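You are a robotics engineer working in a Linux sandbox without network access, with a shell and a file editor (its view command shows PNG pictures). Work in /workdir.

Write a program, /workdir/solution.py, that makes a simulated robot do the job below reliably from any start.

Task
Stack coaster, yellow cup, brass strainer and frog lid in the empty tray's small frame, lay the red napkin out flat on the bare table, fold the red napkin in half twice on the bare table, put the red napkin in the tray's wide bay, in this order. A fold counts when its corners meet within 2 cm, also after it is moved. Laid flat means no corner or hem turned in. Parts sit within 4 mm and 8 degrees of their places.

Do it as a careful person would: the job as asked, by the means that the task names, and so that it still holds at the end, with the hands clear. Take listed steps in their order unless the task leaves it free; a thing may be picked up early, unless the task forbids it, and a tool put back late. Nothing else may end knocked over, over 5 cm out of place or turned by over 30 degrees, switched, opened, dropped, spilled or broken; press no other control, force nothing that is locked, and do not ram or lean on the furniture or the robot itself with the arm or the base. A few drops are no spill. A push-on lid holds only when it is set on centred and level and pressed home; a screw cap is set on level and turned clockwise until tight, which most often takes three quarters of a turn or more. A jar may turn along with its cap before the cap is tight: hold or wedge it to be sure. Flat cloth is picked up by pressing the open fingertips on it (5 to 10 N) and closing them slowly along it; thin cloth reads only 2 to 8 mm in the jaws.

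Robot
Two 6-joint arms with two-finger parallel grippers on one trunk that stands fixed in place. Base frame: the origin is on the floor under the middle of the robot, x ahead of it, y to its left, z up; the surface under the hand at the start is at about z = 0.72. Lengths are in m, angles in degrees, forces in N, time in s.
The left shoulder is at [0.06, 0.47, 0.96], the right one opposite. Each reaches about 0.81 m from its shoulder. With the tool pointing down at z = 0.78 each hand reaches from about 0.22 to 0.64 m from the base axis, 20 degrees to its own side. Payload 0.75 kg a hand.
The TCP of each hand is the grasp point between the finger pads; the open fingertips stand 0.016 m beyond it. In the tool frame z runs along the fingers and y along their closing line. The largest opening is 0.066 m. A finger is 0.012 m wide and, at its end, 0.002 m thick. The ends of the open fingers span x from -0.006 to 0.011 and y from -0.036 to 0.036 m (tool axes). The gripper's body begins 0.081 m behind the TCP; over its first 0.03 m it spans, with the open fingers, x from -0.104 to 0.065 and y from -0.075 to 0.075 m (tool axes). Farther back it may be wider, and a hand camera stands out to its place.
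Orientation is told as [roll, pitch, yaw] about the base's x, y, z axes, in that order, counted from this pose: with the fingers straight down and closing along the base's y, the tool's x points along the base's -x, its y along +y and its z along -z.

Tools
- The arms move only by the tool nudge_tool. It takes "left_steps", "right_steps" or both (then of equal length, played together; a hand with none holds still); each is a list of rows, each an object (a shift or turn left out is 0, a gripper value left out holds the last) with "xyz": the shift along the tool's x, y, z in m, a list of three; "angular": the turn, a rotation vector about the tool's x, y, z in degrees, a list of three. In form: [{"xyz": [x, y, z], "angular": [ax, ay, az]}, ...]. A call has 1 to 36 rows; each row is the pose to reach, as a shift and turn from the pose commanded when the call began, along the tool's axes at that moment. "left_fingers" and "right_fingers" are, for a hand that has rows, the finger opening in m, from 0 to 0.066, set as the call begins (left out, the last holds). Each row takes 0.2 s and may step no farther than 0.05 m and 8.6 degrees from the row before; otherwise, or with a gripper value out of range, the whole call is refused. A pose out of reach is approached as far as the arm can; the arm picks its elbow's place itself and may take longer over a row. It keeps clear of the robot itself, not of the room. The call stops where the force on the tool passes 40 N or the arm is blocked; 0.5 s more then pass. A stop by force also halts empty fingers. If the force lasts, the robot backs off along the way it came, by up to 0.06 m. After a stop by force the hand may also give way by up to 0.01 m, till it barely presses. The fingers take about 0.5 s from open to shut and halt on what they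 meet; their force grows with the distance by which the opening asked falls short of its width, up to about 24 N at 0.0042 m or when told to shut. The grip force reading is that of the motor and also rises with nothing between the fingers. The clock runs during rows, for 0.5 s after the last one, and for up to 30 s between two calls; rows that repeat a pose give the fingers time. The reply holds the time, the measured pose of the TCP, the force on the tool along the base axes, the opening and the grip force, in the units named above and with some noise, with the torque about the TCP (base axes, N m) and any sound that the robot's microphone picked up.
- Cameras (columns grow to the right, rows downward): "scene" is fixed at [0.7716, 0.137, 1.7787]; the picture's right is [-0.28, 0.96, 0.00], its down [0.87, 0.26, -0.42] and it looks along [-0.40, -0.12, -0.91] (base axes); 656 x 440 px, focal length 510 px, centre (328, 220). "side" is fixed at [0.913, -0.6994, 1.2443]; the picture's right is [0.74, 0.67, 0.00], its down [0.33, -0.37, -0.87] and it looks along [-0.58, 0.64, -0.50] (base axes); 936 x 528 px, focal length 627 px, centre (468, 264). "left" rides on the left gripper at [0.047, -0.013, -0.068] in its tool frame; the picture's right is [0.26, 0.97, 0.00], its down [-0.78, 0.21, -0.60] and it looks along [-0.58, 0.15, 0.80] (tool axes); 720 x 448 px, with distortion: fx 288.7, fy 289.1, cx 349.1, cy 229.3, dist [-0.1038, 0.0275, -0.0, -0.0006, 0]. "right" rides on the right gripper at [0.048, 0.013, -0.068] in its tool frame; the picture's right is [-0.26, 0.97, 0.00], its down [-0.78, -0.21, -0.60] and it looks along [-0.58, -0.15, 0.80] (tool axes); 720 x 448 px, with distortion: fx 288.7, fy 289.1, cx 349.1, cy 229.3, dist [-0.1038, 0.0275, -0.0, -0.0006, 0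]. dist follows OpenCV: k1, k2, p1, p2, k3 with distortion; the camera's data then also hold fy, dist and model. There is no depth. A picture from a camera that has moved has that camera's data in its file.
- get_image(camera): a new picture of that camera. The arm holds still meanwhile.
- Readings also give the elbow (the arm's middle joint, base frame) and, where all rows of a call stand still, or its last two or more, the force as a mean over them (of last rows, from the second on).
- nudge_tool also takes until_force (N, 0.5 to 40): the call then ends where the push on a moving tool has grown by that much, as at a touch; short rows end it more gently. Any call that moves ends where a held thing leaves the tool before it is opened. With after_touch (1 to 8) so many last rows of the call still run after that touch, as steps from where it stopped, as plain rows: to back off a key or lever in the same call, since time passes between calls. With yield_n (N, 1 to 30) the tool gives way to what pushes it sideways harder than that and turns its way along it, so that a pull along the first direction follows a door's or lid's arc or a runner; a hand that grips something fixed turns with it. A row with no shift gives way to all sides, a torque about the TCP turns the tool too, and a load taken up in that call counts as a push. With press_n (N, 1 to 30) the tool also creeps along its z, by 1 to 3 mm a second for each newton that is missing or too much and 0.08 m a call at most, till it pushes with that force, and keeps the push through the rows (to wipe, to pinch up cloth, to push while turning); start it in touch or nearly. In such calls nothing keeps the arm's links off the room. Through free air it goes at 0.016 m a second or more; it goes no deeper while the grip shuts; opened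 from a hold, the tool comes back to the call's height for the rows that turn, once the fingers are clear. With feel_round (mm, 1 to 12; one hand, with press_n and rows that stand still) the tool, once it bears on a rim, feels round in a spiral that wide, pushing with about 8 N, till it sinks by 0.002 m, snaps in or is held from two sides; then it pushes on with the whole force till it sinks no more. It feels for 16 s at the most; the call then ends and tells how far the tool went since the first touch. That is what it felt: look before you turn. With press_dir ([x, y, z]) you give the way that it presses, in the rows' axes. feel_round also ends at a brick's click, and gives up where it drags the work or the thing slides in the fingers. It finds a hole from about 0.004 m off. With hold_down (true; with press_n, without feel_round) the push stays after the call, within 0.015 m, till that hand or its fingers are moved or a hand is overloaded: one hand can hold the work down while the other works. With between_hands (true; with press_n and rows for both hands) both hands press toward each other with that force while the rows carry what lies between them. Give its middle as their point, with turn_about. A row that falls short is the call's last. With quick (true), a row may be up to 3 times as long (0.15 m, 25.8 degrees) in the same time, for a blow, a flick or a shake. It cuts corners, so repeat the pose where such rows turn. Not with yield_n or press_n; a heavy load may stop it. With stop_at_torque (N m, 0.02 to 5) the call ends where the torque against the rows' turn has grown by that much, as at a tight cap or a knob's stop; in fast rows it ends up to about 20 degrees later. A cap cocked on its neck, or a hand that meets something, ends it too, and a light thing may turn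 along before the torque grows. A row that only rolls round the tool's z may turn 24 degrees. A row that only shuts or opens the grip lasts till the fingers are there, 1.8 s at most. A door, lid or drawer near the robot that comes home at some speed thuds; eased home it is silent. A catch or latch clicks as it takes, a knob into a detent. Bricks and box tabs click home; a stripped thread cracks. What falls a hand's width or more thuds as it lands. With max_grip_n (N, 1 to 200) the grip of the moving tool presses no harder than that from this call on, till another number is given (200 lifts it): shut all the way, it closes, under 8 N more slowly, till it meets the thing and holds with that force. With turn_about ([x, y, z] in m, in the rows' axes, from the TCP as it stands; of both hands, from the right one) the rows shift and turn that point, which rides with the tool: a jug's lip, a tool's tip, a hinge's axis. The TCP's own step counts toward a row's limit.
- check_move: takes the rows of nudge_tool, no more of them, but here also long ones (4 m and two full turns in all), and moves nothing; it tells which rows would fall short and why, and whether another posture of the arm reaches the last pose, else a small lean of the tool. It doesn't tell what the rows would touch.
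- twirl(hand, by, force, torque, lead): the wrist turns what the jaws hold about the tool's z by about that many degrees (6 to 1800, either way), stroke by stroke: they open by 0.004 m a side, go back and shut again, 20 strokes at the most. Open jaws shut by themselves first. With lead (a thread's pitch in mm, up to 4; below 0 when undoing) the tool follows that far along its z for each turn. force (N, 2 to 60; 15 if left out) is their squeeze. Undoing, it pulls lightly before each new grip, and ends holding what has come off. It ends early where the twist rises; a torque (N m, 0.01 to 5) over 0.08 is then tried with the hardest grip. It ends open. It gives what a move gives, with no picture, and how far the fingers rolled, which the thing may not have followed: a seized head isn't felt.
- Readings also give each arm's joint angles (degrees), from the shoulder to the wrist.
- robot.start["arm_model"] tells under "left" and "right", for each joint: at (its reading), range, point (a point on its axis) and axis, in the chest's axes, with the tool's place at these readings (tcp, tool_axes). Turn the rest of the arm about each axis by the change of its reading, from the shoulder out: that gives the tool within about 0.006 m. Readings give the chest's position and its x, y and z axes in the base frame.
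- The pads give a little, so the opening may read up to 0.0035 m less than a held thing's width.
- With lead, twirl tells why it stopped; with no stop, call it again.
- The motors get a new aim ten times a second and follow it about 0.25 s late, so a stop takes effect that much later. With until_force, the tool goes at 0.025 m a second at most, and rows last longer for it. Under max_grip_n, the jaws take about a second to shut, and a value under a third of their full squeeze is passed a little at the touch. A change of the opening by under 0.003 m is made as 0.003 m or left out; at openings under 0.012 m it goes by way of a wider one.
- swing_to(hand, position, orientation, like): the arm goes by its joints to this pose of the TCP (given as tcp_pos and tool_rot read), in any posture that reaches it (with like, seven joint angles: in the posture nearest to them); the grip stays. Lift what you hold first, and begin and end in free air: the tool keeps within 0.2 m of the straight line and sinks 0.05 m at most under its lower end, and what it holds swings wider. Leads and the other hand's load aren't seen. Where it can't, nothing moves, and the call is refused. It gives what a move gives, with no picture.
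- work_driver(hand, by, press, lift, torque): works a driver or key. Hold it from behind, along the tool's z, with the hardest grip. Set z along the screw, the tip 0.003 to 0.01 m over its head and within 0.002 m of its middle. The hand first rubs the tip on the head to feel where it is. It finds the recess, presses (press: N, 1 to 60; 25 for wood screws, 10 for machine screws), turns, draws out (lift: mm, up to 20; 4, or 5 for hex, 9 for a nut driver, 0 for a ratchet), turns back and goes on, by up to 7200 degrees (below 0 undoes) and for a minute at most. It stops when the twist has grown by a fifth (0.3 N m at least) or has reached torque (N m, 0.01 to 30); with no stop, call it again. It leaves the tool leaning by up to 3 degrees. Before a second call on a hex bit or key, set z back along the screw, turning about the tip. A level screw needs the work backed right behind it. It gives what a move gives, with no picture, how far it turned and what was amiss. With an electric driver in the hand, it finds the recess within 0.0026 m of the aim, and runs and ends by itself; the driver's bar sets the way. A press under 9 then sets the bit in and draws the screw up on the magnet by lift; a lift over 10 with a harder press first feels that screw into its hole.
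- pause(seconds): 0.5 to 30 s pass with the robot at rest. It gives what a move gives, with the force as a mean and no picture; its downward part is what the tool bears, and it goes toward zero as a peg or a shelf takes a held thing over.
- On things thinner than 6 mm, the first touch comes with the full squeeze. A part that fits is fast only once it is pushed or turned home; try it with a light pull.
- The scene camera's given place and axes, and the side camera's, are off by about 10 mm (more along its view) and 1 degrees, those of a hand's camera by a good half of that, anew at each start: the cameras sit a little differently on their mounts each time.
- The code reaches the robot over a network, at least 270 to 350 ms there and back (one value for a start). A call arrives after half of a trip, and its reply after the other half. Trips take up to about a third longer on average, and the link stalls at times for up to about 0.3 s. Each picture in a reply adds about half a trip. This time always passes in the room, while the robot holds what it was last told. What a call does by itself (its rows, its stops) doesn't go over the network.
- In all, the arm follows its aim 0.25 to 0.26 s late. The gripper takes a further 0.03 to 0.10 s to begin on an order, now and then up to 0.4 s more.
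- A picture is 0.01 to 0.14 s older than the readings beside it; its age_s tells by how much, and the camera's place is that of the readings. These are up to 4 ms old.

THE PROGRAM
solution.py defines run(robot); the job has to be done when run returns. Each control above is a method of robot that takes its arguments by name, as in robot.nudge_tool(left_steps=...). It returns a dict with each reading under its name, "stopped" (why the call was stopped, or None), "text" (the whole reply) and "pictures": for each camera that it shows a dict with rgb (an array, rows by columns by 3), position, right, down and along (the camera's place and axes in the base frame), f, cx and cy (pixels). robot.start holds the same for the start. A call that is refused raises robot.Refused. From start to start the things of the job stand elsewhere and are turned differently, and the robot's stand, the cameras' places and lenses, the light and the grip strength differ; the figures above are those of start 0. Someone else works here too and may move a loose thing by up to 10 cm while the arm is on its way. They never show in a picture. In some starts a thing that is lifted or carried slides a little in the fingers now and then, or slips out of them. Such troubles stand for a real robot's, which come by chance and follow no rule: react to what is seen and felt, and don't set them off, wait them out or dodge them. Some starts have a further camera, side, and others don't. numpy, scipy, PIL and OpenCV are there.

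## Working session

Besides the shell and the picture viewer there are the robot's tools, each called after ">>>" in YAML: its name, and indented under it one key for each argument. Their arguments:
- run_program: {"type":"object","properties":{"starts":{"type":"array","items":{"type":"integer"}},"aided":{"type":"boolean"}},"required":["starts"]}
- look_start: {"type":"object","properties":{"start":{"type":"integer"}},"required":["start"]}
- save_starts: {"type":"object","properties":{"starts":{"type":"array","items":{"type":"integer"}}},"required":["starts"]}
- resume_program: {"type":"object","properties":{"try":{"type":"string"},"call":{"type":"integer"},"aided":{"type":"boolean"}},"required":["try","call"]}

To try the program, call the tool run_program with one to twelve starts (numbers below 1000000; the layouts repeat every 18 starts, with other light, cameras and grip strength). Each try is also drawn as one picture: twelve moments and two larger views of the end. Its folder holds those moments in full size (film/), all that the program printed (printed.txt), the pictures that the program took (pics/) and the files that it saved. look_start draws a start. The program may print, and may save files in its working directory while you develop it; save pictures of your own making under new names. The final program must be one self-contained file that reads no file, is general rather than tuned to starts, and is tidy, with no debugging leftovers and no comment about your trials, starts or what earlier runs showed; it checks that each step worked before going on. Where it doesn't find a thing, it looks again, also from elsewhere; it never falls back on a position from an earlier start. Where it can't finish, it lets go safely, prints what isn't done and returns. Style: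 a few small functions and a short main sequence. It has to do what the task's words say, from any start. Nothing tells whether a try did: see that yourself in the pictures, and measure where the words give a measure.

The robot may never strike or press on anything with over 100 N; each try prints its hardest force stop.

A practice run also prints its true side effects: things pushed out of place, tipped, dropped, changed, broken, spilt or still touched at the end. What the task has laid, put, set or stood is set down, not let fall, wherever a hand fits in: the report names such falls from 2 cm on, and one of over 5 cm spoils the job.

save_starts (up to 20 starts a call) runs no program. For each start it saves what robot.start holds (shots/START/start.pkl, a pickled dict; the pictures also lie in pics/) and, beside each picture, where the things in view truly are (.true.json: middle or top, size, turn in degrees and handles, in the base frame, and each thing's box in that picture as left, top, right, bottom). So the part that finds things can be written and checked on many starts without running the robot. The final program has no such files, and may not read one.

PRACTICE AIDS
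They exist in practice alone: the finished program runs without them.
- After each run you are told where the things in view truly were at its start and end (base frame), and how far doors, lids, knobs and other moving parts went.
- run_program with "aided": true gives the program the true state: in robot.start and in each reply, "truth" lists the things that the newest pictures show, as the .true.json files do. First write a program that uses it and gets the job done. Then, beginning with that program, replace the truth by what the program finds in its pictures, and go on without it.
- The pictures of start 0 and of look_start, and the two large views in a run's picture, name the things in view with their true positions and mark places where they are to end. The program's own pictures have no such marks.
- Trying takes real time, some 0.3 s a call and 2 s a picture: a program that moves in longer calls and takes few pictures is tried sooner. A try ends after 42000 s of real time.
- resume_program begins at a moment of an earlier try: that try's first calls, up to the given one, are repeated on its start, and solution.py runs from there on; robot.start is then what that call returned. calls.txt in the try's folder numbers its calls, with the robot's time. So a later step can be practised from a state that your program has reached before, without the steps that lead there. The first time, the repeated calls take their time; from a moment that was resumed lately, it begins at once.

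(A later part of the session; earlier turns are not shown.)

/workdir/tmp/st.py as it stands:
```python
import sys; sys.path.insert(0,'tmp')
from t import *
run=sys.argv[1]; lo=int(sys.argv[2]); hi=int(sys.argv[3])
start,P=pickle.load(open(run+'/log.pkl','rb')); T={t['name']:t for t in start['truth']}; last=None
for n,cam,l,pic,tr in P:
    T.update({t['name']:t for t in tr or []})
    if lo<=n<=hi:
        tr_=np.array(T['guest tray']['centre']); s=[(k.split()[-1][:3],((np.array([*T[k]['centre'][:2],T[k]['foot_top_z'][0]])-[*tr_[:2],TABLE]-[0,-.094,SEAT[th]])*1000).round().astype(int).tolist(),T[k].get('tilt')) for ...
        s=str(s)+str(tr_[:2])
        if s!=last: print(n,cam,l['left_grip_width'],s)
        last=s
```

View /workdir/tmp/v.png

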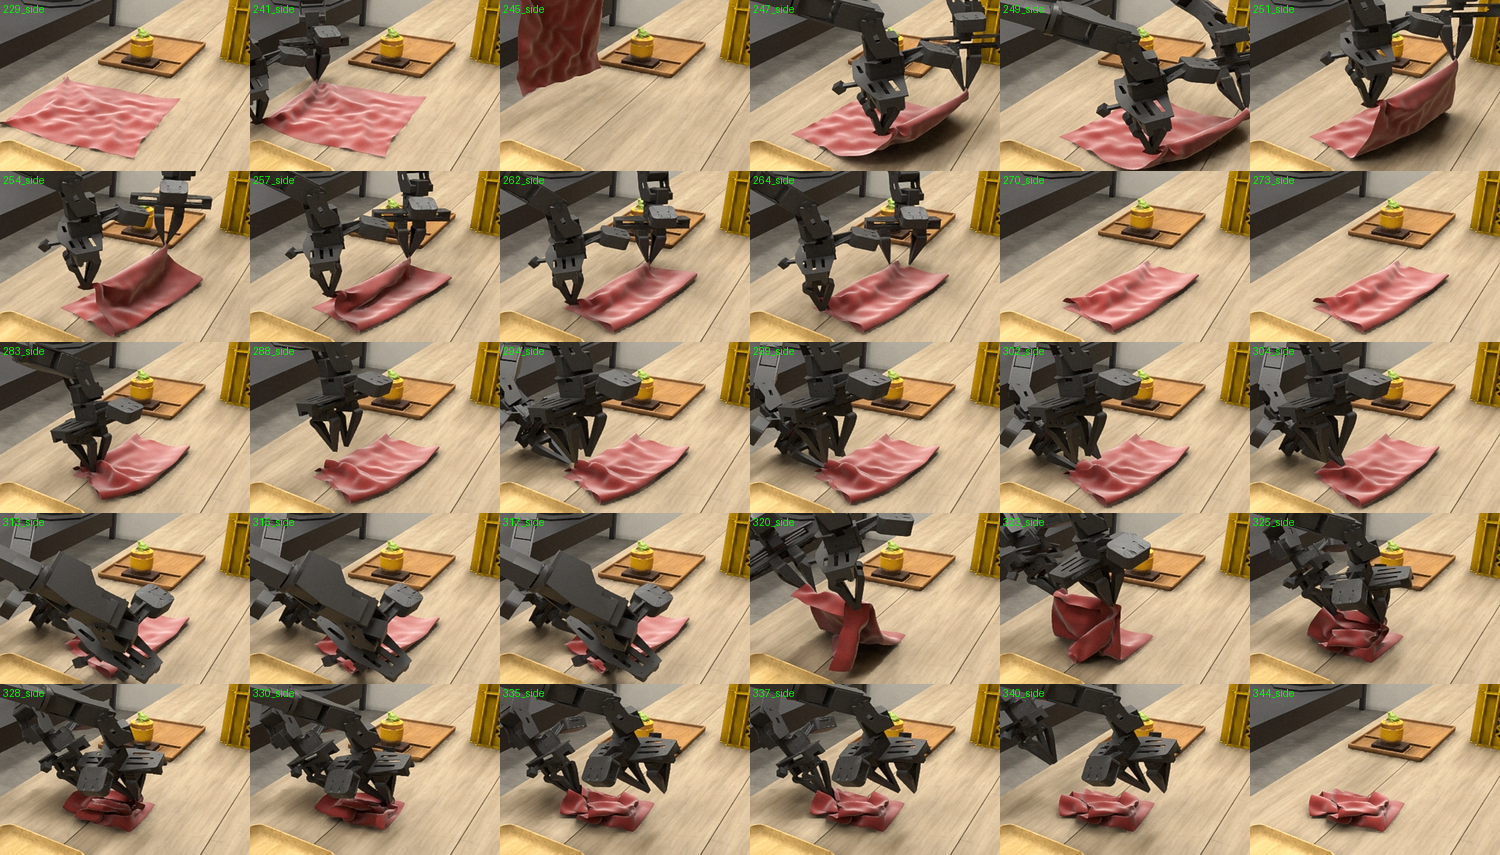

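```bash
cd /workdir && cat build.sh && wc -l src/*.py dev/st.py dev/pt.py dev/x36.py && cat dev/st.py dev/pt.py dev/x36.py
```

```text
#!/bin/sh
# usage: build.sh [dev main]; without argument: the final program
cd /workdir
if [ -n "$1" ]; then cat src/*.py dev/hooks.py "$@" > solution.py; else cat src/*.py > solution.py; fi
python3 -m py_compile solution.py && wc -l solution.py
  103 src/a_base.py
   90 src/b1_room.py
  255 src/b2_robot.py
  270 src/c_vision.py
  156 src/d_survey.py
  206 src/e_stack.py
  129 src/f_cloth.py
  160 src/g_lay.py
  296 src/h_fold.py
   29 src/i_main.py
   42 dev/st.py
   14 dev/pt.py
   93 dev/x36.py
 1843 total
# ---- states and cloth logging
def skey(r): return f"/workdir/states/{r['t']:.1f}_{r['left_joint angles'][0]:.0f}_{r['right_joint angles'][1]:.0f}.pkl"
def save(rig,tag,**extra):
    R=SPY[0]; rig.stay(rig.arms); M=(*rig.arms,rig.stand)
    pickle.dump(dict(err=[a.error for a in M],poses=[th.pose for th in THINGS],boxes=rig.room.boxes,edge=rig.room.edge,woods=[a.wood for a in M],model=R.start['arm_model'],n=R.n,tag=tag,extra=extra,floor=[a.floor for a in rig.arms],play=[a.play for a in rig.arms],sent=[a.sent for a in rig.arms]),open(skey(R.last),'wb'))
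    log('RES state',tag,R.n)
def begin(robot,force=None):
    R=Spy(robot); SPY.append(R)
    if R.start['t']<1: return R,Rig(R),None,{}
    import glob
    key=lambda f:np.array([float(x) for x in f.split('/')[-1][:-4].split('_')])
    fs=sorted(glob.glob('/workdir/states/*.pkl'),key=lambda f:np.abs(key(f)-key(skey(R.start))).sum())
    if force: fs=glob.glob(f'/workdir/states/{force}*.pkl')
    log('state file',fs[0],skey(R.start))
    S=pickle.load(open(fs[0],'rb')); R.start=dict(R.start); R.start['arm_model']=S['model']; rig=Rig(R); R.n=S['n']
    for a,e,w in zip((*rig.arms,rig.stand),S['err'],S['woods']): a.error,a.wood=e,w
    for th,p in zip(THINGS,S['poses']): th.put(p)
    for a,p,s in zip(rig.arms,S.get('play',[]),S.get('sent',[])):
        if not force: a.play,a.sent=p,s
    for a,f in zip(rig.arms,S.get('floor',[])): a.floor=f
    rig.room.boxes,rig.room.edge=S['boxes'],S['edge']
    return R,rig,S['tag'],S['extra']
HAS={}
def tc(pic=True):
    """true corners in the model's frame"""
    R=SPY[0]
    if pic:
        if HAS.get('side',True):
            try: R.get_image(camera='side')
            except Exception: HAS['side']=False; R.n-=0
        if not HAS.get('side',True): R.get_image(camera='scene')
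    if 'red napkin' not in R.T: return np.zeros((4,3))
    g=(TRAY.place-tfoot(TRAY))*[1,1,0]
    return np.array(R.T['red napkin']['own_corners'])+np.nan_to_num(g)
def tn(): t=SPY[0].T.get('red napkin',{}); return t.get('lies_open'),t.get('top_z')
def sloc(st,v): v=np.asarray(v); return mm([v@st.along,v@st.across,v[2]])
def nearest(c,p): return int(np.argmin(norm((c-p)[:,:2])))
def wide(c): return int(max(norm(a-b) for a in c for b in c)*1000)
TOPS=[]
def top(view,mid,h=.003,r=.16):
    x,y=np.meshgrid(np.arange(r,-r,-r/150),np.arange(r,-r,-r/150),indexing='ij'); pts=np.dstack([x+mid[0],y+mid[1],0*x+TABLE+h])
    im=sample(view.rgb,view.project(pts)).copy(); TOPS.append(im); cv2.imwrite(f'top{len(TOPS):02d}.png',im[...,::-1])
def pointing(tip,h,slope,roll): return hand_pose(tip,h,90-slope)@frame(turn(UP*np.radians(roll)))
def shovel(low,h,slope,roll,w=OPEN):
    return pointing(np.array(low)+(toward(h)*np.sin(np.radians(slope))+UP*np.cos(np.radians(slope)))*(w/2+.002),h,slope,roll)
def lowtip(a): return min([apply(a.pose,[0,s*(a.width/2+.002),0]) for s in (1,-1)],key=lambda q:q[2])
def inhand(a,p): return mm((p-a.tip)@a.pose[:3,:3])
def jj(a): return np.degrees(a.joints[3:]).round().astype(int).tolist()
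def scoop(R,rig,a,edge,h,slope,roll,Q,idx):
    """edge: point on the hem where the finger goes in"""
    F=lambda d,z,w=OPEN:{a:shovel(edge+toward(h)*d+UP*z,h,slope,roll,w)}; back=Q.get('back',.012); c0=tc(False); z=Q.get('zc',-.002)
    rel=lambda:((lowtip(a)-edge)@level([0,0,0],h)[:3,:3]*1000).round(1).tolist(); L=[]
    rig.move(F(-back,.03),speed=.06); rig.move(F(-back,.012),speed=.04); rig.move(F(-back,z),speed=.02,free=False); L.append(rel())
    for d in Q.get('ds',(.008,.024)):
        rig.move(F(d,z),speed=Q.get('speed',.03),free=False); R.get_image(camera=a.side); L.append((rel(),mm((tc(False)-c0)[idx])))
    rig.stay([a],grip=0,max_grip_n=200); c=tc(); log('RES scoop',a.side[0],*L); log('RES   w',a.width,'tip',loc(a.tip-edge,h),'moved',mm((c-c0)[idx]),'in',[inhand(a,p) for p in c[idx]],jj(a))
GV=(.002,15,20,15)
def hem_at(rig,site,s,z,turn_=60,half=.121,lean=10):
    return {a:site@hand_pose([s,half*k,z],-turn_*k,lean) for a,k in zip(rig.arms,(1,-1))}
def cf(R,rig,Q):
    c=tc(); o=HAS['o1']; L,Rr=rig.arms; near={L:o[0],Rr:o[2]}; far={L:o[1],Rr:o[3]}; S={L:1,Rr:-1}; N=[o[0],o[2]]; F=[o[1],o[3]]; side=Q.get('side',1)
    if not pinch_corners(rig,{a:(at_height(c[near[a]],.003),heading(c.mean(0)-c[near[a]])) for a in S}): raise Trouble('no cloth')
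    c1=tc(); log('RES held',[a.width for a in S],[inhand(a,c1[near[a]]) for a in S],mm([norm(L.tip-Rr.tip),norm(c[N[0]]-c[N[1]])]))
    site=level(at_height([Q.get('xs',.425),Q.get('ys',.04)],0),-15*side); inv=np.linalg.inv(site); half=Q.get('half',.121); hd=Q.get('hd',55)
    H=lambda s,z,t=hd:hem_at(rig,site,s,z,t,half); LC=lambda p:mm(apply(inv,p))
    rig.steer(lifted(now(S),.03),give=GV,speed=.08); P0=now(S)
    rig.steer({a:shifted(P0[a],[.02,0,.1]) for a in S},{a:shifted(between(P0[a],H(-.1,.03)[a],.4),UP*.19) for a in S},H(-.11,.29),give=GV,speed=.12); c=tc(); log('RES hang',LC(c[F]))
    rig.steer(*[H(*p) for p in Q.get('p2',[(-.105,.25),(-.065,.228),(.005,.19),(.09,.135),(.165,.075)])],give=GV,speed=.09); c=tc(); log('RES far',LC(c[F]),[show(a.pose) for a in S])
    xB={a:apply(inv,c[far[a]])[0] for a in S}; m={a:np.clip(xB[a]+.04,-.005,.04)*Q.get('mk',.7) for a in S}; more={a:np.clip(max(0,*xB.values())-xB[a],0,.05) for a in S}; r0=Q.get('r',.136)
    HH=lambda s,z:{a:H(s+more[a],z)[a] for a in S}; rig.steer(HH(.165,.075),HH(.18,.05),give=GV,speed=.07); c=tc(); log('RES far2',LC(c[F])); xB={a:apply(inv,c[far[a]])[0] for a in S}
    def arc(ang,dr=0): return {a:H(xB[a]+.138+(r0+dr-m[a])*np.cos(np.radians(ang)),(r0+dr-m[a])*np.sin(np.radians(ang)))[a] for a in S}
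    rig.steer(arc(80,-.03),arc(94),give=GV,speed=.07); c=tc(); log('RES peel',LC(c[F]),mm(list(m.values())))
    rig.steer(arc(115,-.012),arc(140,-.02),give=GV,speed=.07); cB=c=tc(); R.get_image(camera='scene'); log('RES back',LC(c[F]),[inhand(a,c[near[a]]) for a in S])
    E=lambda c:[mm((c[near[a]]-c[far[a]])@site[:3,:3]) for a in S]
    def over(c): return level(at_height(c[F].mean(0),0),heading(c[F[0]]-c[F[1]])-90)
    G=lambda c,s,z:hem_at(rig,over(c),s,z,45,half); s1=Q.get('s1',.014)
    rig.steer(G(c,s1+.025,.05),G(c,s1+.014,.025),give=GV,speed=.06); c=tc(); R.get_image(camera='left'); R.get_image(camera='right'); log('RES near',E(c),'B moved',mm((c-cB)[F]))
    z1=Q.get('z1',.008); g=rig.ease([G(c,s1,z1)],GV)[0][0]; rig.lower(g,hover=.008,within=.002)
    c=tc(); log('RES down',E(c),'B moved',mm((c-cB)[F]),[mm(a.tip-p[:3,3]) for a,p in g.items()])
    rig.stay(rig.arms,grip=Q.get('open',.04)); c=tc(); log('RES open',E(c))
    rig.steer(lifted(now(S),.07),give=FREE,speed=.06); R.get_image(camera='left'); R.get_image(camera='right')
    ol=overview(rig); c=tc(); log('RES F1',E(c),'B',LC(c[F]),tn()); top(rig.look(),ol.middle)
    HAS['pairs']=[[o[0],o[1]],[o[2],o[3]]]; save(rig,'c1',o1=o,pairs=HAS['pairs'])
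def strip(side):
    """true frame of the strip: origin at the grasped open corner, u along, v toward the crease"""
    c=tc(False); far,near=HAS['pairs'][::side]; D=c[near].mean(0); u=unit((c[far].mean(0)-D)*[1,1,0]); v=np.cross(u,UP)*side
    return at_height(D,0),u,v,near,far
def ridge(R,rig,Q):
    side=Q.get('side',1); B,A=rig.arms[::side]; c0=tc(); D,u,v,near,far=strip(side); UV=lambda p:mm(np.asarray(p)@np.array([u,v,UP]).T)
    w=Q.get('w',.064); e=max((c0[near]-D)@u)+w/2+Q.get('e',.014); inset=max((c0[near]-D)@v)+Q.get('inset',.019); p=at_height(D+u*e+v*inset,.004)
    goal=cheapest(rig,A,[(abs(l-Q.get('lean',5))+3*abs(t),edge_pose(p,heading(v)+t,l)) for l in range(-20,41,5) for t in range(-15,16,5)],w)
    log('RES ridge',show(goal),UV(c0[near]-D),mm([e,inset])); f=Q.get('force',10)
    rig.travel({A:shifted(goal,UP*.04)},over=.1,grip=w,max_grip_n=200); land(rig,A,goal,f)
    for n in Q.get('ws',(.052,.04,.028,.016)): bear_down(rig,{A:(goal[:3,3]-A.tip)*.8},f,n)
    if Q.get('shut',1): rig.stay([A],grip=0)
    c=tc(); log('RES  shut',A.width,UV((c-c0)[near]),UV(A.tip-goal[:3,3]))
    if Q.get('unload',1): rig.move({A:shifted(A.pose,UP*.012)},speed=.04); log('RES  unloaded',UV(A.tip-goal[:3,3]))
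    rig.stay([A],grip=Q.get('wo',.03))
    mid=A.tip; rig.steer(lifted(now([A]),.06),give=FREE,speed=.06); c=tc(); R.get_image(camera=A.side); log('RES  left',UV((c-c0)[near]),UV((c-c0)[far]),tn())
    HAS['ridge']=(at_height(D+u*((mid-D)@u)+v*min((c[near]-D)@v),0),u,v); rig.steer({A:shifted(A.pose,v*.06-u*.1+UP*.04)},give=FREE)
def sc(R,rig,Q):
    side=Q.get('side',1); A,B=rig.arms[::side]; edge,u,v=HAS['ridge']; c0=tc(False); near,far=strip(side)[3:]; UV=lambda p:mm(np.asarray(p)@np.array([u,v,UP]).T)
    w,slope,h=Q.get('wg',.05),Q.get('slope',33),heading(v)+Q.get('skew',0); z=Q.get('zc',.003)
    F=lambda d,zz,a=0:{A:shovel(edge+u*(a-.0025)+v*d+UP*zz,h,slope,90*side,w)}
    h=next((h-side*t for t in range(0,31,5) if rig.room.arm_strain(A,np.array([shovel(edge+v*d+UP*z,h-side*t,slope,90*side,w) for d in (-.015,.03)]),w)[1][:,:5].max()<0),h); log('RES heading',round(heading(v)),round(h),mm(edge))
    rig.travel(F(-.02,.05),over=.12,grip=w); rig.move(F(-.015,.02),speed=.06); rig.move(F(-.012,.01),speed=.04); tc(); R.get_image(camera=A.side); L=[UV(lowtip(A)-edge)]
    rig.move(F(-.008,z),speed=.02,free=False); L.append(UV(lowtip(A)-edge))
    for d,a in Q.get('ds',((.012,0),(.026,0))):
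        rig.move(F(d,z,a),speed=Q.get('speed',.03),free=False); R.get_image(camera=A.side); L.append((UV(lowtip(A)-edge),UV((tc()-c0)[near])))
    log('RES scoop',*L); rig.stay([A],grip=0,max_grip_n=200); c=tc(); R.get_image(camera=A.side)
    log('RES   w',A.width,'tip',UV(A.tip-edge),'moved',UV((c-c0)[near]),'in',[inhand(A,p) for p in c[near]],jj(A))
def tilted(tip,yaw,to,tilt,lean=0): return frame(turn(-toward(to+90)*np.radians(tilt))@hand_pose(tip,yaw,lean)[:3,:3],tip)
def mg(R,rig,Q):
    side=Q.get('side',1); A,B=rig.arms[::side]; edge,u,v=HAS['ridge']; c0=tc(False); near,far=strip(side)[3:]; UV=lambda p:mm(np.asarray(p)@np.array([u,v,UP]).T)
    guess=at_height(edge-u*.04+v*.14,0); rig.travel({B:aimed(guess,heading(u),20,.09)},grip=.04); ol=Outline(rig.look(B),guess,.07,.006)
    rim=ol.rim[ol.real&(norm((ol.rim-guess)[:,:2])<.06)]; end=min(rim[rim@v>max(rim@v)-.025]@u); out=max(rim[rim@u<end+.035]@v); M=at_height(u*end+v*out,0); log('RES M',UV(M-edge))
    w,tilt=Q.get('wM',.04),Q.get('tilt',20)
    def P(d,z,lean):
        g=tilted([0,0,0],heading(u),heading(-v),tilt,lean); low=min([apply(g,[x,y*(w/2+.002),0]) for x in (-.006,.011) for y in (1,-1)],key=lambda q:q[2])
        return shifted(g,M+u*Q.get('along',.016)+v*d+UP*z-low)
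    lean=next((l for l in range(0,46,5) if rig.room.arm_strain(B,P(.012,0,l)[None],w)[1].max()<-.002),45)
    rig.steer({B:P(.012,.03,lean)},give=GV); rig.lower({B:P(.008,.001,lean)},hover=.012,within=.003); rig.move({B:P(-Q.get('deep',.004),.001,lean)},speed=.04,free=False); tc()
    rig.stay([B],grip=0,max_grip_n=200); c=tc(); R.get_image(camera=B.side); log('RES M pinch',B.width,lean,UV(B.tip-M),UV(B.tip-A.tip),'moved',UV((c-c0)[near]))
    if not has_cloth(A,B): raise Trouble('no cloth')
def pt(R,rig,Q):
    side=Q.get('side',1); A,B=rig.arms[::side]; edge,u,v=HAS['ridge']; c0=c=tc(); near,far=strip(side)[3:]; UV=lambda p:mm(np.asarray(p)@np.array([u,v,UP]).T); hv=heading(v); hu=heading(u)
    ih=c[near].mean(0)-A.tip; ear=Q.get('ear',np.hypot(ih@u,ih[2]*.8)); depth=max(-ih@v,.01); log('RES ear',mm([ear,depth])); span=Q.get('span',.135)-depth-.012; slope0=Q.get('slope',33); s1=Q.get('s1',42)
    def st(T,a,z,f,dm=0):
        """T: target corner; a: how far the held corner is short of it"""
        p=at_height(T,z)-u*a+v*depth; tipA=p-u*ear*(2*f-1); tipB=p+v*span-u*(.016*(2*f-1)+dm)
        return {A:pointing(tipA,hv,slope0+(s1-slope0)*min(1,2*f),side*(90-180*f)),B:tilted(tipB+UP*.004,hu-side*Q.get('yawM',170)*f,heading(tipB-B.shoulder),Q.get('leanM',20))}
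    T0=c[far].mean(0); drag=Q.get('drag',.1); T=T0-u*drag; Ln=(T0-c[near].mean(0))@u
    rig.steer(lifted(now(rig.arms),.03),give=GV,speed=.06)
    rig.steer(st(T,.275-drag,.075,.1),st(T,.27-drag+Q.get('more',.0),.135,.3),give=GV,speed=.07); c=tc(); log('RES up',UV((c-c0)[far]),[inhand(A,p) for p in c[near]],[a.width for a in rig.arms],UV(A.tip-c[far].mean(0)))
    for k,way in enumerate(Q.get('arc',[[(.15,.125,.45),(.105,.105,.6)],[(.065,.08,.78),(.035,.05,.92)],[(.012,.028,1)],[(0,.016,1)]])):
        T=c[far].mean(0); rig.steer(*[st(T,*p) for p in way],give=GV,speed=.06); c=tc(); log('RES turn',k,UV((c-c0)[far]),UV(c[near]-c[far].mean(0)),[show(a.pose) for a in rig.arms])
        if k==1: R.get_image(camera='scene')
    E=lambda c:UV(c[far+near]-at_height(c[far].mean(0),0)); R.get_image(camera=A.side); R.get_image(camera=B.side)
    rig.stay([B],grip=.03); rig.steer({B:shifted(B.pose,v*.01+UP*.05)},speed=.06,give=FREE); c=tc(); log('RES M open',E(c))
    rig.stay([A],grip=Q.get('op',.016)); c=tc(); log('RES open',E(c))
    rig.steer({A:shifted(A.pose,-v*.03+UP*.008)},speed=.04,give=GV); rig.steer(lifted(now([A]),.07),give=FREE); c=tc(); log('RES out',E(c))
    ol=overview(rig); c=tc(); log('RES F2',E(c),wide(c),tn()); top(rig.look(),ol.middle,.006,.12); save(rig,'c2',o1=HAS['o1'],pairs=HAS['pairs'])
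def run(robot):
    Q=popq(); R,rig,tag,X=begin(robot); HAS.update(rig=rig,**X)
    try:
        for f in Q.get('do','f1').split(): globals()[f](R,rig,Q)
    except Trouble as e: log('RES Trouble',e); tc()
    except Exception: log('RES Error',traceback.format_exc()[-600:])
    dump(R)
```

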